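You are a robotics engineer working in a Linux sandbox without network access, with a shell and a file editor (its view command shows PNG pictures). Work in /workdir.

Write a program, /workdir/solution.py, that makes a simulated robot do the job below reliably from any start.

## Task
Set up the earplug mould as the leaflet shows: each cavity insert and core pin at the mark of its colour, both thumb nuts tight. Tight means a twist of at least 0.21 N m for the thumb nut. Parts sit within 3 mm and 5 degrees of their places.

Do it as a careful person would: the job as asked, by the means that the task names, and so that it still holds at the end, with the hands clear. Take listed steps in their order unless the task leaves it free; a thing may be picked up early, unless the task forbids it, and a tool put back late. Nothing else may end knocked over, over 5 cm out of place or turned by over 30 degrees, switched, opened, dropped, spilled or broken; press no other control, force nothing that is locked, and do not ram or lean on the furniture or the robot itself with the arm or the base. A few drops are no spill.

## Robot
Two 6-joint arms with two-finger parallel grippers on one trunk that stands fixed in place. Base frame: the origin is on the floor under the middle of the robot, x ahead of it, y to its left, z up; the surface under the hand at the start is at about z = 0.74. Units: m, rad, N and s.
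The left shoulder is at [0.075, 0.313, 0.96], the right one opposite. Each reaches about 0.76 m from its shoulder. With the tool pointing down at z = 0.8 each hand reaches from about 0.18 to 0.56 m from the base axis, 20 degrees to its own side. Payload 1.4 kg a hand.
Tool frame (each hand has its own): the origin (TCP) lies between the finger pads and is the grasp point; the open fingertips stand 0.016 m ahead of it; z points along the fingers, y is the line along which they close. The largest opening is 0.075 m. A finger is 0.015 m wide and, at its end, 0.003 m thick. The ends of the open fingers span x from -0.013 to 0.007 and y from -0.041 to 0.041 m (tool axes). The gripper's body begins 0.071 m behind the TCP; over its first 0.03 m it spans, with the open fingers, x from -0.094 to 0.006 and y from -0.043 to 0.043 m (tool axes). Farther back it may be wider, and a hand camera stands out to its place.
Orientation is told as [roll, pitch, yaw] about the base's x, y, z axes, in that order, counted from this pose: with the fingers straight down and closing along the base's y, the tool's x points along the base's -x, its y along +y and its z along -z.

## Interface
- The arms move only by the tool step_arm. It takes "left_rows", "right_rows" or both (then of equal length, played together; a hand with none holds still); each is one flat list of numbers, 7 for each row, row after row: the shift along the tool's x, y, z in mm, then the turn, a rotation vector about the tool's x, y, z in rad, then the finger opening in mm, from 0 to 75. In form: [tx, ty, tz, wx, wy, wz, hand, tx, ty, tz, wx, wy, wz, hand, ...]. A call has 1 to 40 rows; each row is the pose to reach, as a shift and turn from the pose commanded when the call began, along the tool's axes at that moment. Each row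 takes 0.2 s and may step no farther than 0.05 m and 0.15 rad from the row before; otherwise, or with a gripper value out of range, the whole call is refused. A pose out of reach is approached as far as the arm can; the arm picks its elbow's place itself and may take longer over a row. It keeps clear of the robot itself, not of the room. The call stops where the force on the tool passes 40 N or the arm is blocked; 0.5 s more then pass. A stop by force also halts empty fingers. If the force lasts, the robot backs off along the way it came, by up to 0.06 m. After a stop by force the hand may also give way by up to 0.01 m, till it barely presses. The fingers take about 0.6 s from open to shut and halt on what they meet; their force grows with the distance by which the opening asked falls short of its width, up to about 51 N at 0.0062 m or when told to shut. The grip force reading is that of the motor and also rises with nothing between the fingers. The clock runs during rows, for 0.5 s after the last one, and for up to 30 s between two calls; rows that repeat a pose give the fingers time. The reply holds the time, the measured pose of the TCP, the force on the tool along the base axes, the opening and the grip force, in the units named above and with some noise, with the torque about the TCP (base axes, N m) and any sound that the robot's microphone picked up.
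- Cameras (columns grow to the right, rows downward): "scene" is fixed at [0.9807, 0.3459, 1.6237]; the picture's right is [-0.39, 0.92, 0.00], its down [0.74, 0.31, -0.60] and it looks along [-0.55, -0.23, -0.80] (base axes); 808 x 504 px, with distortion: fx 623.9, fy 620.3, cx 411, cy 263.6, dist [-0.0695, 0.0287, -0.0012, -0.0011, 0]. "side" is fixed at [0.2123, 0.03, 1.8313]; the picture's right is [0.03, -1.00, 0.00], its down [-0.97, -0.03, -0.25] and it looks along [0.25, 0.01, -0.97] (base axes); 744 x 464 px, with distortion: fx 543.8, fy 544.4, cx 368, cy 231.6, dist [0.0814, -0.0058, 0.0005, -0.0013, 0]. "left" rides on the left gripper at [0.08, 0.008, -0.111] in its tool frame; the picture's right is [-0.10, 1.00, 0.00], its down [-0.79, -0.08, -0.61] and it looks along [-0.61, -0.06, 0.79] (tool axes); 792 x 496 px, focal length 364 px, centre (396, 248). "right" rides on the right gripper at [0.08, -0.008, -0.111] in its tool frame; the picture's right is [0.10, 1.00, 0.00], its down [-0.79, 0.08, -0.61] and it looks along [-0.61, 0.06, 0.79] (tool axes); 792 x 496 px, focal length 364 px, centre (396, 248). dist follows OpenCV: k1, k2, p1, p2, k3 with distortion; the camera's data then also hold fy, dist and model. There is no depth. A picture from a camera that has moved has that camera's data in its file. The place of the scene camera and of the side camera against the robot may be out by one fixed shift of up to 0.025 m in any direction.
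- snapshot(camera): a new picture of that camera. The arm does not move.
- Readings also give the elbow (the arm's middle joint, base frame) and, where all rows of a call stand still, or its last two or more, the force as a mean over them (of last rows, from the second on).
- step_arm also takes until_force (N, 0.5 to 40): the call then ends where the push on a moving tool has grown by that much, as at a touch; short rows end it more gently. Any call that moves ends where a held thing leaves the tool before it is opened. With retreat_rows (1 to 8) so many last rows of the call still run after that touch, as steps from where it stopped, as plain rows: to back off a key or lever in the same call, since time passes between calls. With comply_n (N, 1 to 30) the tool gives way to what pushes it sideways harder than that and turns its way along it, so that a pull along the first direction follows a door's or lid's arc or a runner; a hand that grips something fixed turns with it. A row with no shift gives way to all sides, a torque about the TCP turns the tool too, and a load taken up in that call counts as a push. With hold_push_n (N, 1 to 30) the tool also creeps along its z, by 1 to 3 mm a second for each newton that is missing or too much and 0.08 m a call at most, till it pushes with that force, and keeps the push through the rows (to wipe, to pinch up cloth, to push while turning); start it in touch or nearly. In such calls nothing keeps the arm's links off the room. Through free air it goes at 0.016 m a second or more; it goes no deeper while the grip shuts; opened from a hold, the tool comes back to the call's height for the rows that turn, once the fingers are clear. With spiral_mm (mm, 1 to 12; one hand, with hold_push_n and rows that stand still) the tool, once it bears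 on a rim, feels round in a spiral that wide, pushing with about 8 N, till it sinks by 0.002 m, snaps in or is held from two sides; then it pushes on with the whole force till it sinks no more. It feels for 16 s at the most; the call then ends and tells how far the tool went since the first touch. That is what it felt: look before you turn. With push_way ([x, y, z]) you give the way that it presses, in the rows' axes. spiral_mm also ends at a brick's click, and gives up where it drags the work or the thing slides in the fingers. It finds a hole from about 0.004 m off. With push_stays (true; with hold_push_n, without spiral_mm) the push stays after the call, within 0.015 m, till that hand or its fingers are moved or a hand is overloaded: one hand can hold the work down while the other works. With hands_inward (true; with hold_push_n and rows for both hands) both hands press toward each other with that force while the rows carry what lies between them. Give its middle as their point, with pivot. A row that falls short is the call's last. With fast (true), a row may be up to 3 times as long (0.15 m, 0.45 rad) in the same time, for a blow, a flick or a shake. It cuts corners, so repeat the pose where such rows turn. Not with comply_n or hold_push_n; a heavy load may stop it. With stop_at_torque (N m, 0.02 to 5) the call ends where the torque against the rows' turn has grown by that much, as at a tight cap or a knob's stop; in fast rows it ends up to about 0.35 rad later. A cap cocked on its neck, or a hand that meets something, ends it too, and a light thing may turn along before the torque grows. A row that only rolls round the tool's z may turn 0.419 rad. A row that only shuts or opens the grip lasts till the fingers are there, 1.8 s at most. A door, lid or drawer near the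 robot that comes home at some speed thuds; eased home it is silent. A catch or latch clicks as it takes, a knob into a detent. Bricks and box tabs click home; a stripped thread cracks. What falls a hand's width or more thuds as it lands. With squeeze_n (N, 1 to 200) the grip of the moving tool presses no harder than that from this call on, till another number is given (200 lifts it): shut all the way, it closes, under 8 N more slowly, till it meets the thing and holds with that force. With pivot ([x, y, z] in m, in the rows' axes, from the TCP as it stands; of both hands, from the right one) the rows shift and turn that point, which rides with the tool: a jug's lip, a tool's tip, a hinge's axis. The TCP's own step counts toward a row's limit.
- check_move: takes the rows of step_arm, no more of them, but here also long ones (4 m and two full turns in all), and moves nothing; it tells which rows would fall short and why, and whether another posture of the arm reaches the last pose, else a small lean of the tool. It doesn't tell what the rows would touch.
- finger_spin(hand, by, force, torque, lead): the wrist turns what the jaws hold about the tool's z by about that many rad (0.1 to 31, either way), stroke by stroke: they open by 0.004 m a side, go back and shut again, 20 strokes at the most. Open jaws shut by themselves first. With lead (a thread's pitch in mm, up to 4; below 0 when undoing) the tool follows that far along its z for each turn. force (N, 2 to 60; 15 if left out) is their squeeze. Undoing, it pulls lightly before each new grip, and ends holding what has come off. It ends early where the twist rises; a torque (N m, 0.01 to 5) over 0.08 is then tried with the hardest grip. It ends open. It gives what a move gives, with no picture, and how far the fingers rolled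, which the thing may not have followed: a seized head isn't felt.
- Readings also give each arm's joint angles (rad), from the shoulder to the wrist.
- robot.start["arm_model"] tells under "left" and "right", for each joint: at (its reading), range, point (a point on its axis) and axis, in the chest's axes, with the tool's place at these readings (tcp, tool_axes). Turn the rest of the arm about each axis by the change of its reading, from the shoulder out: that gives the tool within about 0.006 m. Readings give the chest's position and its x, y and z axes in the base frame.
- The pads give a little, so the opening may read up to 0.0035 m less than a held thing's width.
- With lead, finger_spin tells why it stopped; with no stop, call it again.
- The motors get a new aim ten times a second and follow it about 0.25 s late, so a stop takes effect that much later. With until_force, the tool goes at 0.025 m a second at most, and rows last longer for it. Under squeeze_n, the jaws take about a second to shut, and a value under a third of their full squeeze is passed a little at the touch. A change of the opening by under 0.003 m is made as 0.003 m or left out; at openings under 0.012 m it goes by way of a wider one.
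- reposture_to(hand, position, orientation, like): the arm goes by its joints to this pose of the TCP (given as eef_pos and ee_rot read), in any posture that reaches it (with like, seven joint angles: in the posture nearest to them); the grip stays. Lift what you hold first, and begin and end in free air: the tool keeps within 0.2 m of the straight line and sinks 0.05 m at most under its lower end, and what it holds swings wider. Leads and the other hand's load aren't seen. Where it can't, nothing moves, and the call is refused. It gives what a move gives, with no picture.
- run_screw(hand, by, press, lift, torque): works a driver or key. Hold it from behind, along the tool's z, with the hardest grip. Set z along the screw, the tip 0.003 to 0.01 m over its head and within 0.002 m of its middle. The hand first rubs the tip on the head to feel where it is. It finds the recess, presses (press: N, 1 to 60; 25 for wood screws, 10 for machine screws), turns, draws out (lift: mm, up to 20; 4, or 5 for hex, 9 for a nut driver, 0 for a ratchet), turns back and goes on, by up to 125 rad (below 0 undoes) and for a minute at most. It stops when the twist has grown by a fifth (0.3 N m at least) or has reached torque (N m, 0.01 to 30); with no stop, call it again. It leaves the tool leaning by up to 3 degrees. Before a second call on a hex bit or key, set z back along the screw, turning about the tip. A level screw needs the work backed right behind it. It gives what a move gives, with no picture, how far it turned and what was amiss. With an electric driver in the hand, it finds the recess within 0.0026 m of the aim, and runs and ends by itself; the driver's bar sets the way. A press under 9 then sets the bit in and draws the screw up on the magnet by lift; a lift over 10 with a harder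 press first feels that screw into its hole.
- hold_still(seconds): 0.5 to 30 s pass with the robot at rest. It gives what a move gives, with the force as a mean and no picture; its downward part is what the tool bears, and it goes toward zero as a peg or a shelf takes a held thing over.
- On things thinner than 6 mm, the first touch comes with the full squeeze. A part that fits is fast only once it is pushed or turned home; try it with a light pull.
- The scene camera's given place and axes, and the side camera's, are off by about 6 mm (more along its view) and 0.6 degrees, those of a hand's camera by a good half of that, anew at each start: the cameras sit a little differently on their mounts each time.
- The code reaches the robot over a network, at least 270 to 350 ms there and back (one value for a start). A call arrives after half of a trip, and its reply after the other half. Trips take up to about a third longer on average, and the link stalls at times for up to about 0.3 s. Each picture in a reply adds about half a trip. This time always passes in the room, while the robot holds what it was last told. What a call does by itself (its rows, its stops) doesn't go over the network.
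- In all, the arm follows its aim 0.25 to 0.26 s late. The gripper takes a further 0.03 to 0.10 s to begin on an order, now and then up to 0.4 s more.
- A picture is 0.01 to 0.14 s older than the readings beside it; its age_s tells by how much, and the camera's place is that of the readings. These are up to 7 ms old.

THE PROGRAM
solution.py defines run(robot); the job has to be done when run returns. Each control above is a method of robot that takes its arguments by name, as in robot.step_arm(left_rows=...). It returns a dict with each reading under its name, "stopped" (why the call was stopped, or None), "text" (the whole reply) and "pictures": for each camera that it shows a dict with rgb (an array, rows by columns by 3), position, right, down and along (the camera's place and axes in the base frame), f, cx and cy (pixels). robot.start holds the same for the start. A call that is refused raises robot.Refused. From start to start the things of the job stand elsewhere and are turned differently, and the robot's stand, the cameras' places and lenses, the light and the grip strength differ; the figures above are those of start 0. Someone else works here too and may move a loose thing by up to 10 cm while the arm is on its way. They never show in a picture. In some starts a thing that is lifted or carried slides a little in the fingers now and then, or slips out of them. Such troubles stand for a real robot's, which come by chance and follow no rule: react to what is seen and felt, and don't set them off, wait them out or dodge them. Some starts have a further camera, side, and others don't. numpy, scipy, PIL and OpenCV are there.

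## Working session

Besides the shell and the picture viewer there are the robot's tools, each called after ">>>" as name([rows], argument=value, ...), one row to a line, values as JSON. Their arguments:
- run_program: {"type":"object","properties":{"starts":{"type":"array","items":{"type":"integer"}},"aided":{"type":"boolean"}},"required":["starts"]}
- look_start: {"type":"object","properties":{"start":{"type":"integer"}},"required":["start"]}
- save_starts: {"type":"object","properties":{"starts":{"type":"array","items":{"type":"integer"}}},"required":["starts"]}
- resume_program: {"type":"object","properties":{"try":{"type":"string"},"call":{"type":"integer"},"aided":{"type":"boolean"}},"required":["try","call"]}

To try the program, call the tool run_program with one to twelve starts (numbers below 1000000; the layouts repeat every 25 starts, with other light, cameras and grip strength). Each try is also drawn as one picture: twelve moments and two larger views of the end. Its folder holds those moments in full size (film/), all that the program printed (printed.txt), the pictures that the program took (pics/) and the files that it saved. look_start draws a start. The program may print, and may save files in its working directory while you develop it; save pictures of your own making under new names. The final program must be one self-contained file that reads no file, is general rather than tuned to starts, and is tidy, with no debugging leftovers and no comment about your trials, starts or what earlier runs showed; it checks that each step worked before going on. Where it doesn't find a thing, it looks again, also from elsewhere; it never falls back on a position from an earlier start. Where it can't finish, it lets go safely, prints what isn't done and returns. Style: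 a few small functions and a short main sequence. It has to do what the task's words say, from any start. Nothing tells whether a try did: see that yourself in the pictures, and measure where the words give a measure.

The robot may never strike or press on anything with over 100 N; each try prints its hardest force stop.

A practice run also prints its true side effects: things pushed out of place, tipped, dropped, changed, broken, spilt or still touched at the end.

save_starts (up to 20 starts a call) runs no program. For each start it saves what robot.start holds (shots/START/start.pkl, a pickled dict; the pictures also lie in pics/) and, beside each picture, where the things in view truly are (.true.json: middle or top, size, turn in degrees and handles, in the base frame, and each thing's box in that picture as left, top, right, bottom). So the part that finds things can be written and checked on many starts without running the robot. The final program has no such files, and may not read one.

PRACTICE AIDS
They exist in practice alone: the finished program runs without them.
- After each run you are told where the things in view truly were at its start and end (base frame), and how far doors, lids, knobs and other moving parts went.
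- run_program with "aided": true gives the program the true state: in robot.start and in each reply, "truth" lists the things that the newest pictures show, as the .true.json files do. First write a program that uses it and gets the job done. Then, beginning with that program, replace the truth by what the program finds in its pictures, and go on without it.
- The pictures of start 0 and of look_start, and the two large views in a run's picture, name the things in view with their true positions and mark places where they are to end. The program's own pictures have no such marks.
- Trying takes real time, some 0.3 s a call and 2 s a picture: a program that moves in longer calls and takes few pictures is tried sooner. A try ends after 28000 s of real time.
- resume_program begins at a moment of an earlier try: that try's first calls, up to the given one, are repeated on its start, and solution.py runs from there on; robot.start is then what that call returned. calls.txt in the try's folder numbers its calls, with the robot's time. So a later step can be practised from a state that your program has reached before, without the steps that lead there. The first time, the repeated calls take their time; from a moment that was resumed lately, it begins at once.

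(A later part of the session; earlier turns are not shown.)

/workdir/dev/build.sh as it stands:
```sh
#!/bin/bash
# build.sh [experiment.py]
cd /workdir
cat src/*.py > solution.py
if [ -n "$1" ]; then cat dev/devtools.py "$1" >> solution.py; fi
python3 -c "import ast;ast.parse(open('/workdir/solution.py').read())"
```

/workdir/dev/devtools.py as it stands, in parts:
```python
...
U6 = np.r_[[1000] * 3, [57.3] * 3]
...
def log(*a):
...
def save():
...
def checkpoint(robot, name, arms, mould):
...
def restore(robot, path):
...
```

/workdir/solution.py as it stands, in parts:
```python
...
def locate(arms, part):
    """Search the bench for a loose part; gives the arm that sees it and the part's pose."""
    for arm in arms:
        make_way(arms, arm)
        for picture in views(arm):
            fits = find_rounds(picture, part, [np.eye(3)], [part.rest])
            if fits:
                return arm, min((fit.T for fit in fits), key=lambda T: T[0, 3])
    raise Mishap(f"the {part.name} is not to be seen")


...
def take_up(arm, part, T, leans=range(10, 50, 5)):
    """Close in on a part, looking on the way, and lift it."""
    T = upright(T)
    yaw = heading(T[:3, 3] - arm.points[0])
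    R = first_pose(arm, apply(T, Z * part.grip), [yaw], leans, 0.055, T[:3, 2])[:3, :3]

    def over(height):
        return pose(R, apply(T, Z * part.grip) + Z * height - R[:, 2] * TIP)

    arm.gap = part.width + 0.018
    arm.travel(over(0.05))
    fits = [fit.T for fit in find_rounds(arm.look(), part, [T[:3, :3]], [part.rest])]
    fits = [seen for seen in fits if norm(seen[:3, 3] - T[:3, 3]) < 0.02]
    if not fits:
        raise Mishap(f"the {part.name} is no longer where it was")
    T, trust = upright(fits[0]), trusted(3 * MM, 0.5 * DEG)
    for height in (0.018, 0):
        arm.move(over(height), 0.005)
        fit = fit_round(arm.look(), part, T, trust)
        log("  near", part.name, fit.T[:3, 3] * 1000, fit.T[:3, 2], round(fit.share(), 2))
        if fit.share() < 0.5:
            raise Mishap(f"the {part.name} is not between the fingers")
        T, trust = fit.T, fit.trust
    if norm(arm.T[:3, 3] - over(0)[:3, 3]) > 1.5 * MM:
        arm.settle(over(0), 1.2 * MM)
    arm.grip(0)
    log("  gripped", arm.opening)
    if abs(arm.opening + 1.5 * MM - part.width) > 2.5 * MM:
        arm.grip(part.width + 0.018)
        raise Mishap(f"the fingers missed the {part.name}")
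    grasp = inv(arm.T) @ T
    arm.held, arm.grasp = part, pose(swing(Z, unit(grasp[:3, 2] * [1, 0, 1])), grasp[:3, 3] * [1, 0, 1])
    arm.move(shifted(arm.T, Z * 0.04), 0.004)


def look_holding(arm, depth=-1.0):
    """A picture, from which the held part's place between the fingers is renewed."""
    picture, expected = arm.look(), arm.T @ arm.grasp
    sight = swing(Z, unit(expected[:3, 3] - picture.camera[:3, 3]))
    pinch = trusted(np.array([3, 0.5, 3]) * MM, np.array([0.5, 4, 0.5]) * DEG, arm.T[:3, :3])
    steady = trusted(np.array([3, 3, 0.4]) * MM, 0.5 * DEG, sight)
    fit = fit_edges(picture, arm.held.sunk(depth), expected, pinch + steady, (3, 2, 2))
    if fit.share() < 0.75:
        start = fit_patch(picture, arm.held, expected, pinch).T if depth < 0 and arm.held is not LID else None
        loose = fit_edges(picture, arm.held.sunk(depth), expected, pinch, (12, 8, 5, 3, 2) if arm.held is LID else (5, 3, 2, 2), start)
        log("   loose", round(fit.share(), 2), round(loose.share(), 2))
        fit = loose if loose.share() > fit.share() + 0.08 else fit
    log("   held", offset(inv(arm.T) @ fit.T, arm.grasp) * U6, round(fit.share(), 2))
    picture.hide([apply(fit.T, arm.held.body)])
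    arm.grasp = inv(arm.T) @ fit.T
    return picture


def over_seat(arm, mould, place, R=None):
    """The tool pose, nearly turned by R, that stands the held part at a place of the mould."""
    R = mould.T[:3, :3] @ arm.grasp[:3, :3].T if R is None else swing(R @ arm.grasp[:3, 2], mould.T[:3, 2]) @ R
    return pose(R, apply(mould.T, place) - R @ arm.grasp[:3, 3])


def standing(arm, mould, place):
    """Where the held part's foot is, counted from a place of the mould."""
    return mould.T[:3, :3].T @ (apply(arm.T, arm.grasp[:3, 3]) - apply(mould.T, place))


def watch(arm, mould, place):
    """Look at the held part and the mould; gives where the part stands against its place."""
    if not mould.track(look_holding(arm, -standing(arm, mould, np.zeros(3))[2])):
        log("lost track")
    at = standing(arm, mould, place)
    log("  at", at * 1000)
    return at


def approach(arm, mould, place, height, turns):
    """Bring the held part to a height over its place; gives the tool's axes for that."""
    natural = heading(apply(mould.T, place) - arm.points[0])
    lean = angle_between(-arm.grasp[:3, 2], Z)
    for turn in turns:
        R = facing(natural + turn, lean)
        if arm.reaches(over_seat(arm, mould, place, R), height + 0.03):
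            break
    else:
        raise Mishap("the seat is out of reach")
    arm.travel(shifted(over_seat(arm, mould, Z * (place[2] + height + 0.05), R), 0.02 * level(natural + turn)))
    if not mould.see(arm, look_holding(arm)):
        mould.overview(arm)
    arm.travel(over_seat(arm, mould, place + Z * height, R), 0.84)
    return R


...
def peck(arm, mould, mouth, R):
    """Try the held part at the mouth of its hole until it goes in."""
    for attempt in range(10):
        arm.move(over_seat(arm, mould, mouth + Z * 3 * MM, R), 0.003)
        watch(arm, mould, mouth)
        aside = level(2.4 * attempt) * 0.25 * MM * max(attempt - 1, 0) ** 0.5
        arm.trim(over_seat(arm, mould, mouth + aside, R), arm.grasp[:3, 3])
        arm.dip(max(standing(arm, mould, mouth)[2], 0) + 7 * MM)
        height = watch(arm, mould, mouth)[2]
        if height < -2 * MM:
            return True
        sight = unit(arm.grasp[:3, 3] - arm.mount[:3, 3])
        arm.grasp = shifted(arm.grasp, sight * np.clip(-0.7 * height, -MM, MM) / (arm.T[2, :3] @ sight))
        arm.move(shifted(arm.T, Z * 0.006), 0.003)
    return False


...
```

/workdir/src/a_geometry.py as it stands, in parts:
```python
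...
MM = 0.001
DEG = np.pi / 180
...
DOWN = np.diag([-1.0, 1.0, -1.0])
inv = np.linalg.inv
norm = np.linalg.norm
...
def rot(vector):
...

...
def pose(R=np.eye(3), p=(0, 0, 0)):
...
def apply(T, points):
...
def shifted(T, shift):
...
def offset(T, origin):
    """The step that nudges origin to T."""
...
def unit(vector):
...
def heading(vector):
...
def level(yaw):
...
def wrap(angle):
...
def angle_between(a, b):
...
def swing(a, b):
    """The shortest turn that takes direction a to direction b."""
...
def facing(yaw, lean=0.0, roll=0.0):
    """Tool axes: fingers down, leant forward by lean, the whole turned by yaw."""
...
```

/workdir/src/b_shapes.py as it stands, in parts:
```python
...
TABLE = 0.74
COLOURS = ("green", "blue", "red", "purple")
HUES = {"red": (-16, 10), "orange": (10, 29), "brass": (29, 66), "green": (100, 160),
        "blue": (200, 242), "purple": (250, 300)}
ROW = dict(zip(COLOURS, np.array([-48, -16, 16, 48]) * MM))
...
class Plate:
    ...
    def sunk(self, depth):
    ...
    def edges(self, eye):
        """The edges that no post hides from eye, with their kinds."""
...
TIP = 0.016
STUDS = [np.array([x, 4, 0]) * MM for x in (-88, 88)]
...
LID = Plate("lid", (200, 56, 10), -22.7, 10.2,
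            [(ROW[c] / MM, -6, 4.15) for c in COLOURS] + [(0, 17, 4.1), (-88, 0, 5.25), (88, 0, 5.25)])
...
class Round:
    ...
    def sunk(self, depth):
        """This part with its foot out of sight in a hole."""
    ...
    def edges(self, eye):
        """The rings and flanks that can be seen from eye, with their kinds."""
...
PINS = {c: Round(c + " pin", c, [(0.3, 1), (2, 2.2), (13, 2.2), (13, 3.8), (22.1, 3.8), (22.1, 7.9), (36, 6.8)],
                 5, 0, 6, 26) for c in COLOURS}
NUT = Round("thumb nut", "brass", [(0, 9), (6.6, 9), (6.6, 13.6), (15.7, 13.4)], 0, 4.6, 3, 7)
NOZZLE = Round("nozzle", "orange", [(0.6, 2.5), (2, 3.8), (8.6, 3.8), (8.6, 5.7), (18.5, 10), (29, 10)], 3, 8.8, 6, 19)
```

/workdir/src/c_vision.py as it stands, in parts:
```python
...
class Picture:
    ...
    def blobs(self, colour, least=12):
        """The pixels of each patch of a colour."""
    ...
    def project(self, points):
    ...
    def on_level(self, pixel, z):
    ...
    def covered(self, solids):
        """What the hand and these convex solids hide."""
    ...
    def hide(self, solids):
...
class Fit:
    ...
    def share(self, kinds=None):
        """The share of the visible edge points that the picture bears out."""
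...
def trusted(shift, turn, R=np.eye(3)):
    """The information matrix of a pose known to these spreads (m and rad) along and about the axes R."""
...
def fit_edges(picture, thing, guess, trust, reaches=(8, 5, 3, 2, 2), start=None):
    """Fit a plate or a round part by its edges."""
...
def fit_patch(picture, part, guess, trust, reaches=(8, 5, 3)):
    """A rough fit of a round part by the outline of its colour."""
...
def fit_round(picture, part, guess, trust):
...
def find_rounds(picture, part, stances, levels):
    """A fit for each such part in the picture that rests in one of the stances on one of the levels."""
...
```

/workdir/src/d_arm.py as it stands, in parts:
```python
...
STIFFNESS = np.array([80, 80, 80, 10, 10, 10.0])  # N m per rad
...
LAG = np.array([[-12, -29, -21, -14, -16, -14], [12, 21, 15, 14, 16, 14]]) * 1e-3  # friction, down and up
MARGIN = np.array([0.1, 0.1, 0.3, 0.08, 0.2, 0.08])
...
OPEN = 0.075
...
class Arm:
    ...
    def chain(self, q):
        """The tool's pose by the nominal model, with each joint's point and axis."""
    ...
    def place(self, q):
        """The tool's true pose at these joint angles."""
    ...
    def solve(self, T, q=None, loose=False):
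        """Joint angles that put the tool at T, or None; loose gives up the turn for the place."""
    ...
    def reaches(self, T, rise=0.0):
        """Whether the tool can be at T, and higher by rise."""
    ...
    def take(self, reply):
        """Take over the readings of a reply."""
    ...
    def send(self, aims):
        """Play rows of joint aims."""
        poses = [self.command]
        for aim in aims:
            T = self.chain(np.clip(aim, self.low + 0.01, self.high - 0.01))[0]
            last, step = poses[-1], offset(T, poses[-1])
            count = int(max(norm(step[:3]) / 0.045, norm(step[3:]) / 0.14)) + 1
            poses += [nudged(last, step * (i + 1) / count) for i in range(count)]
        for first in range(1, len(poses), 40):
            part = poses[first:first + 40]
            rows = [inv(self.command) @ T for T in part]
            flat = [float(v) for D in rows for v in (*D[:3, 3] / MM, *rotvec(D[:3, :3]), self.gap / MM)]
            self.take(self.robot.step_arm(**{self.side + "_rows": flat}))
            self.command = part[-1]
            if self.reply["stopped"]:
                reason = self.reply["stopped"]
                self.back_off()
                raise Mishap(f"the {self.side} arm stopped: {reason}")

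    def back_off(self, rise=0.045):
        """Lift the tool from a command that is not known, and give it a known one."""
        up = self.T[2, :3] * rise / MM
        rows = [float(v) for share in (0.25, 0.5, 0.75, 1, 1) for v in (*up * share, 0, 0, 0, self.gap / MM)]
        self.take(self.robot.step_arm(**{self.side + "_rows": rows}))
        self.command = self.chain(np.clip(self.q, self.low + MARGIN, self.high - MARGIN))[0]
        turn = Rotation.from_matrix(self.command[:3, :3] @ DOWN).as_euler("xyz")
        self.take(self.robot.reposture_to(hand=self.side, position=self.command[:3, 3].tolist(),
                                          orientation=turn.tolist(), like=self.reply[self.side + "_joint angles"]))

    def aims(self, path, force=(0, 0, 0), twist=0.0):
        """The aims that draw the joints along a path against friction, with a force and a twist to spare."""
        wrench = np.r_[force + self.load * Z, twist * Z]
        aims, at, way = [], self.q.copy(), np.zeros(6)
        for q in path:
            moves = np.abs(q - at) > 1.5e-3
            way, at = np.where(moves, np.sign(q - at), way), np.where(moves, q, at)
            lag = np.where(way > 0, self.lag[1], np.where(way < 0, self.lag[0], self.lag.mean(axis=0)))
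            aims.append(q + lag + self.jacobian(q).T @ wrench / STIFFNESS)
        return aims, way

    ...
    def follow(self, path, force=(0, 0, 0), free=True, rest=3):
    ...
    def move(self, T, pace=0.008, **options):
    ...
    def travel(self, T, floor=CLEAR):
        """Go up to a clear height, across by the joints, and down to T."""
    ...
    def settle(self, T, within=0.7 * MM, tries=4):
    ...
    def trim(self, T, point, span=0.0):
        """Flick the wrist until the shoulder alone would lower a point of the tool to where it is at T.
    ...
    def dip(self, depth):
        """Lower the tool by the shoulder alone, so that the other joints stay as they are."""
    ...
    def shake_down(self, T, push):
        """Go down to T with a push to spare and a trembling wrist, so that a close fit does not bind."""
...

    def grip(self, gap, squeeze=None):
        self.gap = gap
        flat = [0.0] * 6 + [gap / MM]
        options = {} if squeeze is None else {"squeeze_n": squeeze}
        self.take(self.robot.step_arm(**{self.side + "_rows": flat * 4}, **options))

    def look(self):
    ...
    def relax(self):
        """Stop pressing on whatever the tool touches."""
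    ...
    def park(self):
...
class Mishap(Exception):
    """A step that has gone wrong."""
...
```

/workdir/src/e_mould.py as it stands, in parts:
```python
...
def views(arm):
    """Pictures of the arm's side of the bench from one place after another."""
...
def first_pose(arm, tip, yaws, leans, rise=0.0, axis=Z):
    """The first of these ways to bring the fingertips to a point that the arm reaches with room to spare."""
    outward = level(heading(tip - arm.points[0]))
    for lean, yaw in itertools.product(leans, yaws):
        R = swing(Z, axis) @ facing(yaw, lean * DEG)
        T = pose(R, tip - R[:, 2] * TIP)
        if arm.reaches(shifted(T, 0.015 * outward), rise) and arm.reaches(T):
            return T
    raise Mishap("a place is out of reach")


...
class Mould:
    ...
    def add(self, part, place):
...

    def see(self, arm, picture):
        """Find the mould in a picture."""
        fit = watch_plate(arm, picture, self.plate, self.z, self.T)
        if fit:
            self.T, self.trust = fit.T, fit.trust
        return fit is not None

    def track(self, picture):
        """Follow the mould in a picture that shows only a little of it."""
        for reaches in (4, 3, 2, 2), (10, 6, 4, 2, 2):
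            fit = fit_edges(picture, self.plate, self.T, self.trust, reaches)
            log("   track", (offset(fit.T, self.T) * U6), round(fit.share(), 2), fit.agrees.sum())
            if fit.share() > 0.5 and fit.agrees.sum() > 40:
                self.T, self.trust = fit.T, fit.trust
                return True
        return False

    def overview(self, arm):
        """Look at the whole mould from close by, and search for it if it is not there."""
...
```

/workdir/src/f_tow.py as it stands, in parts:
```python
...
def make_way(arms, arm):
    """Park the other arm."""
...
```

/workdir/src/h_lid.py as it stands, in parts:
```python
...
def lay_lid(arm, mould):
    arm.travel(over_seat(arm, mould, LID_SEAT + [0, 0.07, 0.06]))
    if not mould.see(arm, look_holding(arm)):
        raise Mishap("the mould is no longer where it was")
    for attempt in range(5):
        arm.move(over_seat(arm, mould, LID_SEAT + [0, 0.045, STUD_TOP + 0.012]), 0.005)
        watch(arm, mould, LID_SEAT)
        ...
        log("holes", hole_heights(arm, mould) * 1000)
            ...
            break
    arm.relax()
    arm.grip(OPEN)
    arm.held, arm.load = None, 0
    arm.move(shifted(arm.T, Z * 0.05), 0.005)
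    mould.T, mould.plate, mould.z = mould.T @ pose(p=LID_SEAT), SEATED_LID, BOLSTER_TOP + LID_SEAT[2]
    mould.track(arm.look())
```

View /workdir/view/a.png

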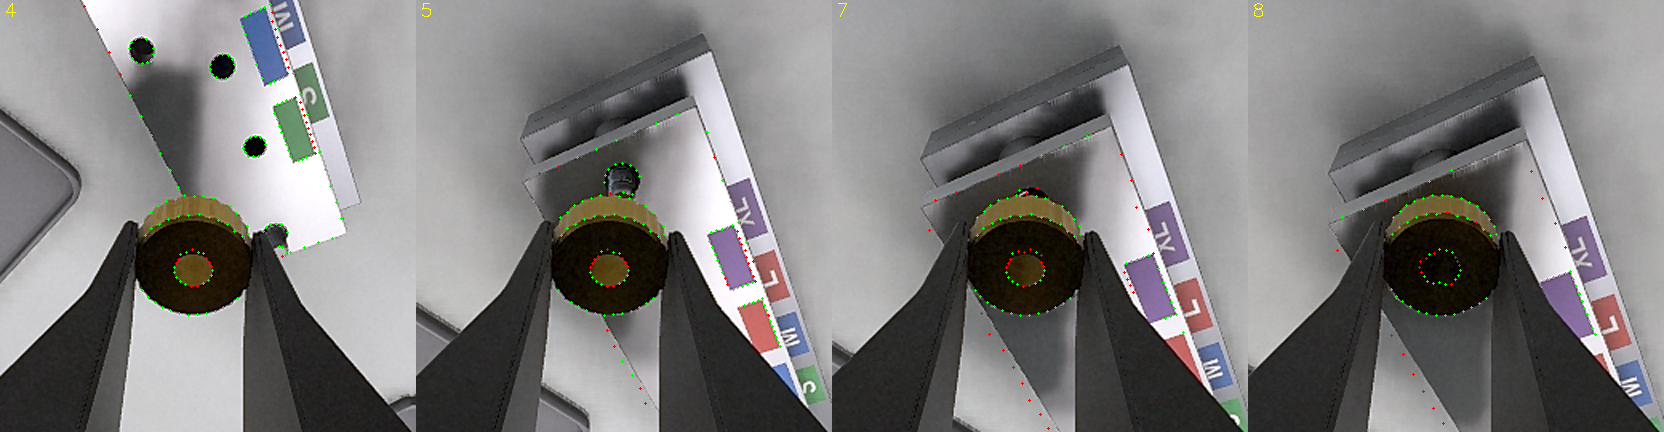

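```bash
cd /workdir && python3 - <<'E'
p='src/e_mould.py'; s=open(p).read()
s=s.replace("fit.agrees.sum() > 40","fit.agrees.sum() > 20")
s=s.replace('''    def see(self, arm, picture):''','''    def posts(self):
        """Upright cylinders (x, y, top, radius) that cover the mould."""
        body = [(x, y, 0, 0.017) for x in np.linspace(-0.09, 0.09, 13) for y in (-0.019, 0.017)]
        return [np.r_[apply(self.T, post[:3]), post[3]] for post in body + self.plate.posts]

    def see(self, arm, picture):''')
open(p,'w').write(s)

p='src/d_arm.py'; s=open(p).read()
old=s[s.index("            if self.reply[\"stopped\"]:"):s.index("    def aims(")]
new='''            if self.reply["stopped"]:
                reason = self.reply["stopped"]
                self.back_off()
                raise Mishap(f"the {self.side} arm {reason}")

    def back_off(self, rise=0.04):
        """Lift the tool after a stop, and give it a command that is known exactly."""
        if self.held is None or self.opening < 0.005:
            self.held, self.load, self.gap = None, 0.0, max(self.gap, min(self.opening + 0.008, OPEN))
        up = self.T[2, :3] * rise / MM
        rows = [float(v) for share in (0, 0, 0, 0.3, 0.6, 1, 1) for v in (*up * share, 0, 0, 0, self.gap / MM)]
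        self.take(self.robot.step_arm(**{self.side + "_rows": rows}))
        self.command = self.chain(np.clip(self.q, self.low + MARGIN, self.high - MARGIN))[0]
        turn = Rotation.from_matrix(self.command[:3, :3] @ DOWN).as_euler("xyz")
        self.take(self.robot.reposture_to(hand=self.side, position=self.command[:3, 3].tolist(),
                                          orientation=turn.tolist(), like=self.reply[self.side + "_joint angles"]))

'''
s=s.replace(old,new)
s=s.replace('''    def grip(self, gap, squeeze=None):
        self.gap = gap
        flat = [0.0] * 6 + [gap / MM]
        options = {} if squeeze is None else {"squeeze_n": squeeze}
        self.take(self.robot.step_arm(**{self.side + "_rows": flat * 4}, **options))
''','''    def grip(self, gap, squeeze=200):
        self.gap = gap
        self.take(self.robot.step_arm(**{self.side + "_rows": [0, 0, 0, 0, 0, 0, gap / MM] * 3}, squeeze_n=squeeze))

    def let_go(self, gap, rise):
        self.relax()
        self.grip(gap)
        self.held, self.load = None, 0.0
        self.move(shifted(self.T, Z * rise), 0.005)
''')
open(p,'w').write(s)
E
cat > src/g_parts.py <<'E'


# ---------------------------------------------------------------- taking up the round parts

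TURNS = np.array([0, 25, -25, 50, -50, 70, -70, 90, -90]) * DEG
FINGER_SKIN = np.array([(x, y, z) for z, back, front, thick in ((16, -5, 5, 3.6), (6, -13, 6, 4.5), (-4, -22, 7, 5.5),
                                                                (-14, -30, 8, 7), (-30, -40, 10, 16))
                        for x in np.linspace(back, front, 6) for y in (0, thick)]) * MM


def clearance(T, gap, posts):
    """How near the fingers come to upright cylinders (x, y, top, radius)."""
    points = np.vstack([apply(T, (FINGER_SKIN + Y * gap / 2) * [1, side, 1]) for side in (-1, 1)])
    return min([np.maximum(norm(points[:, :2] - post[:2], axis=1) - post[3], points[:, 2] - post[2]).min()
                for post in posts], default=1.0)


def roomiest(arm, tools, gap, posts, rise):
    """The first of these tool poses that is in reach and has room for the fingers, or else the one with most room."""
    for T in sorted(tools, key=lambda T: -min(clearance(T, gap, posts), 5 * MM)):
        if arm.reaches(shifted(T, 0.012 * level(heading(T[:3, 3] - arm.points[0]))), rise) and arm.reaches(T):
            return T
    raise Mishap("a place is out of reach")


def neighbours(picture, mould, point):
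    """Upright cylinders that cover the mould and the coloured things round a point."""
    spots = [picture.on_level(blob.mean(axis=0), TABLE + 0.026) for c in HUES for blob in picture.blobs(c, 40)]
    own = picture.on_level(picture.project(point), TABLE + 0.026)
    return [np.r_[spot[:2], TABLE + 0.042, 0.012] for spot in spots if 0.014 < norm(spot - own) < 0.1] + mould.posts()


def locate(arms, mould, part):
    """Search the bench for a loose part; gives the arm that sees it, the part's pose and its neighbours."""
    for arm in arms:
        make_way(arms, arm)
        for picture in views(arm):
            fits = find_rounds(picture, part, [np.eye(3)], [part.rest])
            if fits:
                T = min((fit.T for fit in fits), key=lambda T: T[0, 3])
                return arm, upright(T), neighbours(picture, mould, apply(T, part.middle))
    raise Mishap(f"the {part.name} is not to be seen")


def upright(T):
    return pose(p=T[:3, 3]) if T[2, 2] > np.cos(9 * DEG) else T


def take_up(arm, part, T, posts, least_lean):
    """Close in on a part, looking on the way, and lift it."""
    def over(R, height=0.0):
        return pose(R, apply(T, Z * part.grip) + Z * height - R[:, 2] * TIP)

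    gap, outward = part.width + 0.014, heading(T[:3, 3] - arm.points[0])
    leans = range(25 if T[0, 3] > 0.52 else least_lean, 45, 5)
    tools = [over(swing(Z, T[:3, 2]) @ facing(outward + turn, lean * DEG)) for turn in TURNS for lean in leans]
    R = roomiest(arm, tools, gap, posts, 0.055)[:3, :3]
    log("  take", part.name, T[:3, 3] * 1000, 'clear', clearance(over(R), gap, posts), 'turn', wrap(heading(-R[:, 0]) - outward) / DEG, R[:, 2])
    arm.gap = gap
    arm.travel(over(R, 0.05))
    fits = [fit.T for fit in find_rounds(arm.look(), part, [T[:3, :3]], [part.rest])]
    fits = [seen for seen in fits if norm(seen[:3, 3] - T[:3, 3]) < 0.02]
    if not fits:
        raise Mishap(f"the {part.name} is no longer where it was")
    T, trust = upright(fits[0]), trusted(3 * MM, 0.5 * DEG)
    for height in (0.018, 0):
        arm.move(over(R, height), 0.005)
        fit = fit_round(arm.look(), part, T, trust)
        log("  near", part.name, fit.T[:3, 3] * 1000, fit.T[:3, 2], round(fit.share(), 2))
        if fit.share() < 0.5:
            raise Mishap(f"the {part.name} is not between the fingers")
        T, trust = fit.T, fit.trust
    if norm(arm.T[:3, 3] - over(R)[:3, 3]) > 1.5 * MM:
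        arm.settle(over(R), 1.2 * MM)
    arm.grip(0)
    log("  gripped", arm.opening)
    if abs(arm.opening + 1.5 * MM - part.width) > 2.5 * MM:
        arm.grip(gap)
        raise Mishap(f"the fingers missed the {part.name}")
    grasp = inv(arm.T) @ T
    arm.held, arm.grasp = part, pose(swing(Z, unit(grasp[:3, 2] * [1, 0, 1])), grasp[:3, 3] * [1, 0, 1])
    arm.move(shifted(arm.T, Z * 0.04), 0.004)


# ---------------------------------------------------------------- setting them in

def look_holding(arm, depth=-1.0):
    """A picture, from which the held part's place between the fingers is renewed."""
    picture, expected = arm.look(), arm.T @ arm.grasp
    sight = swing(Z, unit(expected[:3, 3] - picture.camera[:3, 3]))
    pinch = trusted(np.array([3, 0.5, 3]) * MM, np.array([0.5, 4, 0.5]) * DEG, arm.T[:3, :3])
    steady = trusted(np.array([3, 3, 0.4]) * MM, 0.5 * DEG, sight)
    fit = fit_edges(picture, arm.held.sunk(depth), expected, pinch + steady, (3, 2, 2))
    if fit.share() < 0.75:
        start = fit_patch(picture, arm.held, expected, pinch).T if depth < 0 and arm.held is not LID else None
        loose = fit_edges(picture, arm.held.sunk(depth), expected, pinch, (12, 8, 5, 3, 2) if arm.held is LID else (5, 3, 2, 2), start)
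        log("   loose", round(fit.share(), 2), round(loose.share(), 2))
        fit = loose if loose.share() > fit.share() + 0.08 else fit
    log("   held", offset(inv(arm.T) @ fit.T, arm.grasp) * U6, round(fit.share(), 2))
    picture.hide([apply(fit.T, arm.held.body)])
    arm.grasp = inv(arm.T) @ fit.T
    return picture


def over_seat(arm, mould, place, R=None):
    """The tool pose, nearly turned by R, that stands the held part at a place of the mould."""
    R = mould.T[:3, :3] @ arm.grasp[:3, :3].T if R is None else swing(R @ arm.grasp[:3, 2], mould.T[:3, 2]) @ R
    return pose(R, apply(mould.T, place) - R @ arm.grasp[:3, 3])


def standing(arm, mould, place):
    """Where the held part's foot is, counted from a place of the mould."""
    return mould.T[:3, :3].T @ (apply(arm.T, arm.grasp[:3, 3]) - apply(mould.T, place))


def watch(arm, mould, place):
    """Look at the held part and the mould; gives where the part stands against its place."""
    if not mould.track(look_holding(arm, -standing(arm, mould, np.zeros(3))[2])):
        log("lost track")
    at = standing(arm, mould, place)
    log("  at", at * 1000)
    return at


def in_view(arm, mould, T):
    """How many of the mould's edge points the camera would see past the fingers at T."""
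    eye = T @ arm.mount
    points = apply(inv(T) @ mould.T, mould.plate.edges(apply(inv(mould.T), eye[:3, 3]))[0][:, :3])
    rays = apply(inv(arm.mount), points)
    x, y = rays[:, 0] / rays[:, 2], rays[:, 1] / rays[:, 2]
    return np.sum((y > -0.65) & (y < np.abs(x) - 0.2))


def approach(arm, mould, place, height):
    """Bring the held part to a height over its place; gives the tool's axes for that."""
    outward = heading(apply(mould.T, place) - arm.points[0])
    lean = angle_between(-arm.grasp[:3, 2], Z)
    tools = [over_seat(arm, mould, place, facing(outward + turn, lean)) for turn in np.arange(-100, 101, 10) * DEG]
    tools.sort(key=lambda T: abs(wrap(heading(-T[:3, 0]) - outward)) * 20 - min(in_view(arm, mould, T), 130))
    T = roomiest(arm, tools, arm.held.width + 0.007, mould.posts(), height + 0.03)
    R = T[:3, :3]
    log("  place", 'clear', clearance(T, arm.held.width + 0.007, mould.posts()), 'turn', wrap(heading(-R[:, 0]) - outward) / DEG, 'view', in_view(arm, mould, T))
    arm.travel(shifted(over_seat(arm, mould, place / 2 + Z * (place[2] / 2 + height + 0.045), R), 0.025 * level(heading(-R[:, 0]))))
    if not mould.see(arm, look_holding(arm)):
        mould.overview(arm)
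    arm.travel(over_seat(arm, mould, place + Z * height, R), 0.85)
    return R


def is_seated(picture, mould, part, place):
    seat = mould.T @ pose(p=place)
    fit = fit_edges(picture, part.sunk(-place[2]), seat, trusted(np.array([0.3, 0.3, 4]) * MM, 1 * DEG), (5, 3, 2, 2))
    log(" seated", offset(fit.T, seat) * U6, round(fit.share(), 2))
    return fit.share() > 0.5 and norm(offset(fit.T, seat)[:3]) < 2 * MM


def peck(arm, mould, mouth, R):
    """Try the held part at the mouth of its hole until it goes in."""
    for attempt in range(10):
        arm.move(over_seat(arm, mould, mouth + Z * 3 * MM, R), 0.003)
        watch(arm, mould, mouth)
        aside = level(2.4 * attempt) * 0.25 * MM * max(attempt - 1, 0) ** 0.5
        arm.trim(over_seat(arm, mould, mouth + aside, R), arm.grasp[:3, 3])
        arm.dip(max(standing(arm, mould, mouth)[2], 0) + 7 * MM)
        height = watch(arm, mould, mouth)[2]
        if height < -2 * MM:
            return
        sight = unit(arm.grasp[:3, 3] - arm.mount[:3, 3])
        arm.grasp = shifted(arm.grasp, sight * np.clip(-0.7 * height, -MM, MM) / (arm.T[2, :3] @ sight))
        arm.move(shifted(arm.T, Z * 0.006), 0.003)
    raise Mishap(f"the {arm.held.name} does not go in")


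def set_in(arm, mould, place, entry):
    """Lower the held part to its place; it is a close fit from the height entry over that."""
    above = max(entry, -place[2])
    R = approach(arm, mould, place, above + 0.02)
    watch(arm, mould, place)
    arm.move(over_seat(arm, mould, place + Z * (above + 0.007), R), 0.003)
    watch(arm, mould, place)
    peck(arm, mould, place + Z * entry, R)
    for push in (1, 4):
        arm.shake_down(over_seat(arm, mould, place, R), push)
        if watch(arm, mould, place)[2] < 1 * MM:
            break


def fetch(arms, mould, part, least_lean=10):
    """The arm that holds a part, after taking it up if need be."""
    for arm in arms:
        if arm.held is part:
            return arm
    arm, T, posts = locate(arms, mould, part)
    take_up(arm, part, T, posts, least_lean)
    return arm


def fit_part(arms, mould, part, place, entry):
    arm = fetch(arms, mould, part)
    set_in(arm, mould, place, entry)
    arm.let_go(part.width + 0.007, 0.04)
    picture = arm.look()
    picture.hidden, hidden = picture.covered([apply(mould.T, part.body + place)]), picture.hidden
    mould.track(picture)
    picture.hidden = hidden
    if not is_seated(picture, mould, part, place):
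        raise Mishap(f"the {part.name} is not down in its place")
    mould.add(part, place)
E
cat > src/i_nuts.py <<'E'


# ---------------------------------------------------------------- the thumb nuts

THREAD = 0.007  # how high a nut is over the lid when its thread takes
STROKE = 1.6
TWIST = 0.33


def turning(arm, nut, yaw, pace=0.13):
    """Joint angles that turn the upright tool about a nut, at its grip, to a yaw."""
    outward = heading(nut[:3, 3] - arm.points[0])
    start = wrap(heading(-arm.T[:3, 0]) - outward)
    path = [arm.q]
    for turn in np.linspace(start, yaw, int(abs(yaw - start) / pace) + 2)[1:]:
        path.append(arm.solve(pose(facing(outward + turn), apply(nut, Z * (NUT.grip + TIP))), path[-1], loose=True))
    return path[1:]


def twist_felt(arm, aim):
    """The twist that the last joint passes on, beyond its friction."""
    return (aim[5] - arm.q[5] - arm.lag[1, 5]) * STIFFNESS[5]


def stroke(arm, nut, pieces):
    """Turn a nut on by half a turn with a light grip; False if it resists on the way."""
    arm.grip(0, 13)
    if abs(arm.opening + MM - NUT.width) > 2.5 * MM:
        raise Mishap("the fingers missed the thumb nut")
    for yaw in np.linspace(STROKE, -STROKE, pieces + 1)[1:]:
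        aims = arm.aims(turning(arm, nut, yaw))[0]
        arm.send(aims + aims[-1:])
        log("   twist", round(twist_felt(arm, aims[-1]), 2))
        if twist_felt(arm, aims[-1]) > 0.2:
            return False
    return True


def tighten(arm):
    """Lean on the nut with the hardest grip and a set twist until it turns no farther."""
    arm.relax()
    arm.grip(0)
    stalls = 0
    for _ in range(30):
        before = arm.q[5]
        ahead = arm.solve(arm.T @ pose(rot(0.005 * Z)), arm.q, loose=True)
        aim = arm.aims([ahead], twist=-TWIST)[0][0]
        arm.send([aim] * 2)
        log("   tighten", round((arm.q[5] - before) * 1000, 1), round(twist_felt(arm, aim), 2), arm.reply[arm.side + '_wrist_torque'], (aim - arm.q - arm.lag.mean(0)) * STIFFNESS)
        stalls = stalls + 1 if arm.q[5] - before < 0.003 else 0
        if stalls == 2:
            print(f"thumb nut tightened with {twist_felt(arm, aim):.2f} N m")
            return True
    return False


def screw_down(arm, mould, stud):
    """Run a nut that stands on its stud down to the lid, and tighten it."""
    seat = mould.T @ pose(p=stud)
    nut = shifted(seat, Z * THREAD)
    for _ in range(20):
        arm.grip(0.044)
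        arm.follow(turning(arm, nut, STROKE), free=False, rest=2)
        fit = fit_round(arm.look(), NUT, nut, trusted(np.array([2, 2, 0.8]) * MM, 0.5 * DEG))
        if fit.share() < 0.45:
            raise Mishap("the thumb nut is not on its stud")
        nut = pose(p=fit.T[:3, 3])
        height = nut[2, 3] - seat[2, 3]
        log("  nut", (nut - seat)[:3, 3] * 1000, round(fit.share(), 2), (arm.T[:3, 3] - apply(nut, Z * (NUT.grip + TIP))) * 1000)
        if not stroke(arm, nut, 1 if height > 3 * MM else 6) and tighten(arm):
            arm.let_go(0.044, 0.04)
            return
        nut = shifted(nut, -Z * 0.6 * MM)
        arm.relax()
    raise Mishap("the thumb nut does not come tight")


def fit_nut(arms, mould, stud):
    arm = fetch(arms, mould, NUT, 0)
    set_in(arm, mould, stud + Z * THREAD, 0.014 - THREAD)
    arm.relax()
    arm.held = None
    screw_down(arm, mould, stud)
    mould.add(NUT, stud)
E
python3 - <<'E'
p='/workdir/src/h_lid.py'; s=open(p).read()
s=s.replace("""    arm.relax()
    arm.grip(OPEN)
    arm.held, arm.load = None, 0
    arm.move(shifted(arm.T, Z * 0.05), 0.005)
""","""    arm.let_go(OPEN, 0.05)
""")
open(p,'w').write(s)
E
cat > exp/e7.py <<'E'
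def run(robot):
    try:
        arms, mould = restore(robot, '/workdir/runs/018_start0/lid.pkl'); left, right = arms
        right.lag = LAG.copy(); left.lag = LAG.copy()
        for stud in STUDS: fit_nut([right,left], mould, stud*X)
        checkpoint(robot,'nuts',arms,mould)
        for c in COLOURS: fit_part(arms, mould, PINS[c], np.array([ROW[c],-.006,-.022]), .009)
        fit_part([right,left], mould, NOZZLE, np.array([0,.017,-.0086]), .008)
        right.park()
    finally: save()
E
dev/build.sh exp/e7.py
```

```text
(no output)
```

>>> resume_program(try="018_start0", call=289)

```text
start 0: the program crashed; ended at 1318 s after 348 calls; force stops 0; side effects: none; picture: runs/023_start0/film.png
truly, at the start (base frame, m): mould bolster middle [0.492, 0.081, 0.773], turned -145.0 degrees; cavity insert middle [0.457, 0.294, 0.758], turned -96.0 degrees; core pin middle [0.575, 0.267, 0.764], turned -96.0 degrees; cavity insert middle [0.466, 0.39, 0.758], turned -96.0 degrees; core pin middle [0.53, 0.271, 0.764], turned -96.0 degrees; cavity insert middle [0.452, 0.246, 0.758], turned -96.0 degrees; core pin middle [0.583, 0.346, 0.764], turned -96.0 degrees; cavity insert middle [0.462, 0.342, 0.758], turned -96.0 degrees; core pin middle [0.538, 0.351, 0.764], turned -96.0 degrees; mould lid plate middle [0.566, -0.146, 0.761], turned -92.0 degrees; filling nozzle middle [0.466, -0.143, 0.76], turned -92.0 degrees; thumb nut middle [0.468, -0.083, 0.752], turned -92.0 degrees; thumb nut middle [0.463, -0.23, 0.752], turned -58.0 degrees; insert tray middle [0.514, 0.313, 0.754], turned -96.0 degrees; plate tray middle [0.516, -0.144, 0.748], turned -92.0 degrees
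truly, at the end (base frame, m): mould bolster middle [0.313, -0.047, 0.773], turned -114.0 degrees; cavity insert middle [0.331, -0.002, 0.768], turned 150.0 degrees; core pin middle [0.575, 0.267, 0.764], turned -96.0 degrees; cavity insert middle [0.318, -0.032, 0.768], turned 137.0 degrees; core pin middle [0.53, 0.271, 0.764], turned -96.0 degrees; cavity insert middle [0.305, -0.06, 0.768], turned 157.0 degrees; core pin middle [0.583, 0.346, 0.764], turned -96.0 degrees; cavity insert middle [0.292, -0.089, 0.768], turned 145.0 degrees; core pin middle [0.538, 0.351, 0.764], turned -96.0 degrees; mould lid plate middle [0.317, -0.048, 0.787], turned -114.0 degrees; filling nozzle middle [0.466, -0.143, 0.76], turned -92.0 degrees; thumb nut middle [0.281, -0.129, 0.8], turned -126.0 degrees; thumb nut middle [0.353, 0.032, 0.8], turned 16.0 degrees; plate tray middle [0.516, -0.144, 0.748], turned -92.0 degrees; insert tray middle [0.514, 0.313, 0.754], turned -96.0 degrees
thumb nut tightened with 0.35 N m
thumb nut tightened with 0.35 N m
CHECKPOINT nuts call 343
Traceback (most recent call last):
  File "solution.py", line 1399, in run
    for c in COLOURS: fit_part(arms, mould, PINS[c], np.array([ROW[c],-.006,-.022]), .009)
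                      ~~~~~~~~^^^^^^^^^^^^^^^^^^^^^^^^^^^^^^^^^^^^^^^^^^^^^^^^^^^^^^^^^^^^
  File "solution.py", line 1177, in fit_part
    arm = fetch(arms, mould, part)
  File "solution.py", line 1172, in fetch
    take_up(arm, part, T, posts, least_lean)
    ~~~~~~~^^^^^^^^^^^^^^^^^^^^^^^^^^^^^^^^^
  File "solution.py", line 1042, in take_up
    raise Mishap(f"the {part.name} is no longer where it was")
<run_path>.Mishap: the green pin is no longer where it was
```

```bash
cd /workdir && grep -vE 'held|  track' runs/023*/log.txt | cut -c1-125 | awk '/twist/{printf "%s ",$3;next}{print}' | head -120
```

```text
[0]   take thumb nut [ 480.73 -228.13  746.14] clear 0.037019141450745044 turn 0.0 [ 0.  0. -1.]
[2]   near thumb nut [ 483.94 -229.02  744.63] [-0. -0.  1.] 0.79
[3]   near thumb nut [ 484.18 -229.24  744.53] [-0.  0.  1.] 0.72
[3]   gripped 0.0266
[3]   place clear 0.013093295002286134 turn 59.999836780280845 view 137
[5]   at [ 1.36  1.16 24.2 ]
[6]   at [-2.28 -1.69 14.88]
[7]   at [0.22 0.16 1.23]
[7]    trim 8 [0.37 0.19 0.01]
[8]    loose 0.61 0.81
[8]   at [ 1.79  1.57 -4.91]
[9]    loose 0.7 0.78
[9]   at [1.27 1.38 1.89]
[10]    loose 0.73 0.77
[10]   at [1.32 1.3  1.64]
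[11]   nut [ 0.34 -1.3   7.58] 0.74 [-2.01  3.07 -1.97]
0.15 [12]   nut [ 1.04 -2.05  7.85] 0.79 [-1.58  1.61 -3.19]
0.12 [13]   nut [ 1.23 -1.93  7.54] 0.76 [-1.12  0.23 -2.89]
0.11 [14]   nut [ 1.25 -2.37  6.96] 0.73 [-0.88  0.79 -3.1 ]
0.09 [15]   nut [ 1.36 -2.33  6.17] 0.7 [-1.75  0.66 -2.17]
0.1 [16]   nut [ 1.21 -1.63  5.58] 0.65 [-0.56 -0.43 -1.45]
0.09 [17]   nut [ 1.07 -2.1   5.17] 0.69 [-1.54  1.31 -1.69]
0.13 [18]   nut [ 1.14 -2.31  4.51] 0.72 [-2.08  0.72 -2.49]
0.1 [19]   nut [ 1.27 -2.04  3.99] 0.67 [-0.94  0.81 -2.12]
0.14 [20]   nut [ 1.43 -2.    3.82] 0.71 [-1.11  0.95 -3.03]
0.09 [21]   nut [ 1.47 -2.35  3.12] 0.66 [-1.95  0.63 -2.61]
0.07 [22]   nut [ 1.41 -1.97  2.46] 0.77 [-2.09  0.76 -2.62]
0.14 0.08 0.11 0.08 0.16 0.19 [23]   nut [ 1.71 -1.96  1.99] 0.76 [-1.07 -0.07 -2.05]
0.17 0.2 [23]    tighten 5.7 0.32 [-0.01, 0.13, 0.25] [-0.35  0.05 -0.11  0.   -0.03  0.46]
[23]    tighten 6.0 0.31 [-0.02, 0.2, 0.29] [-0.37  0.1  -0.2   0.02 -0.03  0.45]
[23]    tighten 4.1 0.33 [-0.02, 0.41, 0.26] [-0.37  0.04 -0.07  0.   -0.03  0.47]
[23]    tighten 4.7 0.33 [0.01, 0.35, 0.27] [-0.37  0.04 -0.07  0.   -0.03  0.47]
[23]    tighten 4.9 0.32 [-0.04, 0.34, 0.24] [-0.37  0.04 -0.07  0.03 -0.03  0.46]
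[23]    tighten 4.4 0.33 [-0.01, 0.3, 0.27] [-0.37  0.04  0.04 -0.   -0.03  0.47]
[23]    tighten 4.3 0.33 [-0.06, 0.27, 0.28] [-0.37  0.04 -0.05  0.   -0.03  0.47]
[23]    tighten 5.4 0.32 [0.01, 0.28, 0.32] [-0.28  0.04 -0.07  0.01 -0.03  0.46]
[23]    tighten 3.4 0.34 [-0.02, 0.22, 0.28] [-0.37  0.03 -0.07  0.01 -0.03  0.48]
[23]    tighten 5.5 0.32 [0.02, 0.32, 0.26] [-0.37  0.03 -0.07  0.01 -0.03  0.46]
[23]    tighten 3.9 0.33 [0.01, 0.33, 0.26] [-0.37  0.03  0.01  0.   -0.03  0.47]
[23]    tighten 4.6 0.33 [-0.03, 0.37, 0.27] [-0.37  0.03 -0.05  0.   -0.03  0.47]
[23]    tighten 3.6 0.34 [0.01, 0.39, 0.24] [-0.37  0.03 -0.06  0.   -0.03  0.48]
[23]    tighten 3.4 0.34 [-0.05, 0.34, 0.31] [-0.37  0.03 -0.11  0.01 -0.03  0.48]
[23]    tighten 4.0 0.33 [-0.03, 0.4, 0.26] [-0.35  0.03 -0.03  0.   -0.03  0.47]
[23]    tighten 4.5 0.33 [0.01, 0.37, 0.31] [-0.34  0.03 -0.05  0.   -0.03  0.47]
[23]    tighten 3.0 0.34 [-0.01, 0.36, 0.32] [-0.37  0.03 -0.06  0.   -0.03  0.48]
[23]    tighten 4.7 0.33 [-0.03, 0.12, 0.29] [-0.37  0.03 -0.05  0.   -0.03  0.47]
[23]    tighten 5.4 0.32 [0.02, 0.31, 0.28] [-0.35  0.03 -0.05  0.   -0.04  0.46]
[23]    tighten 3.4 0.34 [0.0, 0.43, 0.25] [-0.35  0.03 -0.05  0.01 -0.02  0.48]
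[23]    tighten 3.0 0.34 [0.03, 0.45, 0.29] [-0.33  0.03 -0.06  0.01 -0.02  0.48]
[23]    tighten 3.0 0.34 [-0.01, 0.4, 0.26] [-0.37  0.03 -0.06  0.   -0.02  0.48]
[23]    tighten 4.8 0.32 [0.04, 0.41, 0.29] [-0.32  0.03 -0.06  0.   -0.02  0.46]
[23]    tighten 2.9 0.34 [-0.02, 0.42, 0.28] [-0.36  0.03 -0.06  0.   -0.02  0.48]
[23]    tighten 5.7 0.32 [-0.01, 0.38, 0.28] [-0.34  0.03 -0.06  0.   -0.02  0.46]
[23]    tighten 3.1 0.34 [-0.04, 0.44, 0.24] [-0.37  0.03 -0.06  0.   -0.02  0.48]
[23]    tighten 3.9 0.33 [0.01, 0.39, 0.29] [-0.37  0.03 -0.04  0.   -0.02  0.47]
[23]    tighten 3.2 0.34 [-0.04, 0.47, 0.26] [-0.37  0.03 -0.05  0.   -0.02  0.48]
[23]    tighten 3.5 0.34 [-0.02, 0.41, 0.31] [-0.29  0.03 -0.06  0.01 -0.02  0.48]
[23]    tighten 4.3 0.33 [0.02, 0.44, 0.22] [-0.37  0.03 -0.06  0.   -0.03  0.47]
[24]   nut [ 1.64 -1.75  1.7 ] 0.71 [-0.94  1.03 -2.73]
0.17 0.23 [24]    tighten 4.8 0.33 [-0.04, 0.15, 0.27] [-0.37  0.04 -0.12  0.02 -0.03  0.47]
[24]    tighten 3.6 0.34 [0.0, 0.27, 0.32] [-0.37  0.04 -0.07  0.   -0.03  0.48]
[24]    tighten 2.4 0.35 [-0.03, 0.24, 0.3] [-0.35  0.04 -0.07  0.01 -0.03  0.49]
[24]    tighten 3.1 0.34 [-0.03, 0.26, 0.29] [-0.37  0.04 -0.07  0.   -0.03  0.48]
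[24]    tighten 3.6 0.34 [0.0, 0.23, 0.3] [-0.37  0.04 -0.07  0.   -0.03  0.48]
[24]    tighten 2.8 0.35 [-0.02, 0.27, 0.32] [-0.35  0.04 -0.07  0.01 -0.03  0.49]
[24]    tighten 2.6 0.35 [-0.02, 0.23, 0.28] [-0.34  0.04 -0.07  0.01 -0.03  0.49]
[25]   take thumb nut [486.34 -82.2  745.28] clear 0.015231600898058417 turn 0.0 [ 0.08  0.04 -1.  ]
[27]   near thumb nut [487.87 -80.82 745.31] [-0. -0.  1.] 0.76
[28]   near thumb nut [487.85 -80.84 744.98] [-0.   -0.01  1.  ] 0.82
[28]   gripped 0.0269
[28]   place clear 0.012913944330331183 turn -19.898283423715824 view 205
[30]   at [ 0.28  0.49 27.7 ]
[31]   at [ 2.16 -0.66 12.13]
[32]   at [ 0.16 -0.01  2.65]
[32]    trim 11 [1.41 0.1  0.01]
[33]   at [ 2.26 -2.19 -3.22]
[34]   at [ 2.04 -2.1   3.49]
[35]   at [ 1.85 -2.05  3.28]
[36]   nut [-2.47 -1.19  8.52] 0.74 [3.34 2.27 1.07]
0.14 [37]   nut [-2.34 -1.92  8.45] 0.8 [0.13 2.2  1.49]
0.14 [38]   nut [-2.47 -2.08  8.02] 0.77 [0.08 1.89 2.81]
0.12 [39]   nut [-2.55 -2.28  7.83] 0.72 [0.83 1.01 2.76]
0.19 [40]   nut [-2.2  -2.04  7.36] 0.67 [-0.22  1.5   2.91]
0.12 [41]   nut [-2.   -2.17  7.06] 0.69 [0.42 1.25 2.54]
0.11 [42]   nut [-2.1  -2.38  6.78] 0.76 [0.44 1.71 2.56]
0.12 [43]   nut [-1.79 -2.23  6.42] 0.71 [-0.07  1.46  3.08]
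0.13 [44]   nut [-1.54 -2.09  5.74] 0.77 [0.68 1.49 2.49]
0.14 [45]   nut [-1.74 -2.48  4.79] 0.74 [0.04 1.9  2.75]
0.14 [46]   nut [-2.18 -2.67  4.45] 0.77 [0.99 1.45 2.46]
0.15 [47]   nut [-1.89 -2.32  3.38] 0.72 [-0.18  0.31  2.93]
0.18 [48]   nut [-2.15 -2.42  2.93] 0.7 [0.35 1.66 2.41]
0.19 0.22 [48]    tighten 5.3 0.32 [0.0, 0.14, 0.27] [-0.39  0.02 -0.03  0.   -0.03  0.46]
[48]    tighten 6.1 0.31 [0.03, 0.27, 0.27] [-0.37  0.02 -0.03  0.   -0.03  0.45]
[48]    tighten 4.5 0.33 [0.01, 0.31, 0.22] [-0.39  0.02 -0.03  0.   -0.03  0.47]
[48]    tighten 5.5 0.32 [0.02, 0.27, 0.28] [-0.39  0.02 -0.03  0.   -0.03  0.46]
[48]    tighten 5.9 0.31 [0.05, 0.28, 0.19] [-0.38  0.02 -0.03  0.01 -0.03  0.45]
[48]    tighten 4.0 0.33 [0.06, 0.28, 0.27] [-0.39  0.02 -0.03  0.   -0.04  0.47]
[48]    tighten 5.6 0.31 [0.05, 0.3, 0.24] [-0.39  0.02 -0.03  0.   -0.04  0.45]
[48]    tighten 4.9 0.32 [0.05, 0.33, 0.25] [-0.39  0.02 -0.03  0.   -0.03  0.46]
[48]    tighten 5.4 0.32 [0.11, 0.33, 0.23] [-0.39  0.02 -0.03  0.01 -0.04  0.46]
[48]    tighten 4.3 0.33 [0.02, 0.32, 0.26] [-0.39  0.02 -0.03  0.   -0.03  0.47]
[48]    tighten 4.7 0.32 [0.05, 0.27, 0.25] [-0.39  0.02 -0.03  0.   -0.05  0.46]
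[48]    tighten 5.2 0.32 [0.06, 0.29, 0.27] [-0.39  0.02 -0.03  0.   -0.04  0.46]
[48]    tighten 3.9 0.33 [0.06, 0.29, 0.2] [-0.39  0.02 -0.03  0.01 -0.03  0.47]
[48]    tighten 5.1 0.32 [0.08, 0.34, 0.26] [-0.39  0.02 -0.03  0.   -0.04  0.46]
[48]    tighten 3.4 0.34 [0.12, 0.37, 0.23] [-0.39  0.02 -0.03  0.   -0.03  0.48]
[48]    tighten 3.2 0.34 [0.13, 0.41, 0.22] [-0.35  0.02 -0.03  0.   -0.03  0.48]
[48]    tighten 3.9 0.33 [0.06, 0.34, 0.27] [-0.38  0.02 -0.03  0.   -0.03  0.47]
[48]    tighten 3.7 0.33 [0.16, 0.44, 0.24] [-0.33  0.02 -0.03  0.   -0.04  0.47]
[48]    tighten 4.2 0.33 [0.11, 0.35, 0.26] [-0.4   0.02 -0.03  0.01 -0.04  0.47]
[48]    tighten 4.1 0.33 [0.18, 0.42, 0.26] [-0.4   0.02 -0.03  0.   -0.03  0.47]
[48]    tighten 3.5 0.34 [0.05, 0.33, 0.23] [-0.4   0.02 -0.03  0.   -0.03  0.48]
[48]    tighten 4.2 0.33 [0.07, 0.31, 0.26] [-0.39  0.02 -0.03  0.   -0.04  0.47]
[48]    tighten 2.8 0.34 [0.1, 0.3, 0.22] [-0.37  0.02 -0.03  0.   -0.03  0.48]
[48]    tighten 5.2 0.32 [0.11, 0.32, 0.31] [-0.4   0.02 -0.03  0.   -0.03  0.46]
[48]    tighten 3.6 0.33 [0.13, 0.42, 0.24] [-0.38  0.02 -0.03  0.01 -0.03  0.47]
[48]    tighten 3.3 0.34 [0.12, 0.38, 0.25] [-0.38  0.02 -0.03  0.   -0.04  0.48]
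[48]    tighten 4.0 0.33 [0.16, 0.4, 0.22] [-0.4   0.02 -0.03  0.   -0.03  0.47]
[48]    tighten 4.2 0.33 [0.1, 0.3, 0.27] [-0.31  0.02 -0.03  0.   -0.04  0.47]
[48]    tighten 3.5 0.34 [0.1, 0.37, 0.26] [-0.37  0.02 -0.03  0.   -0.03  0.48]
```

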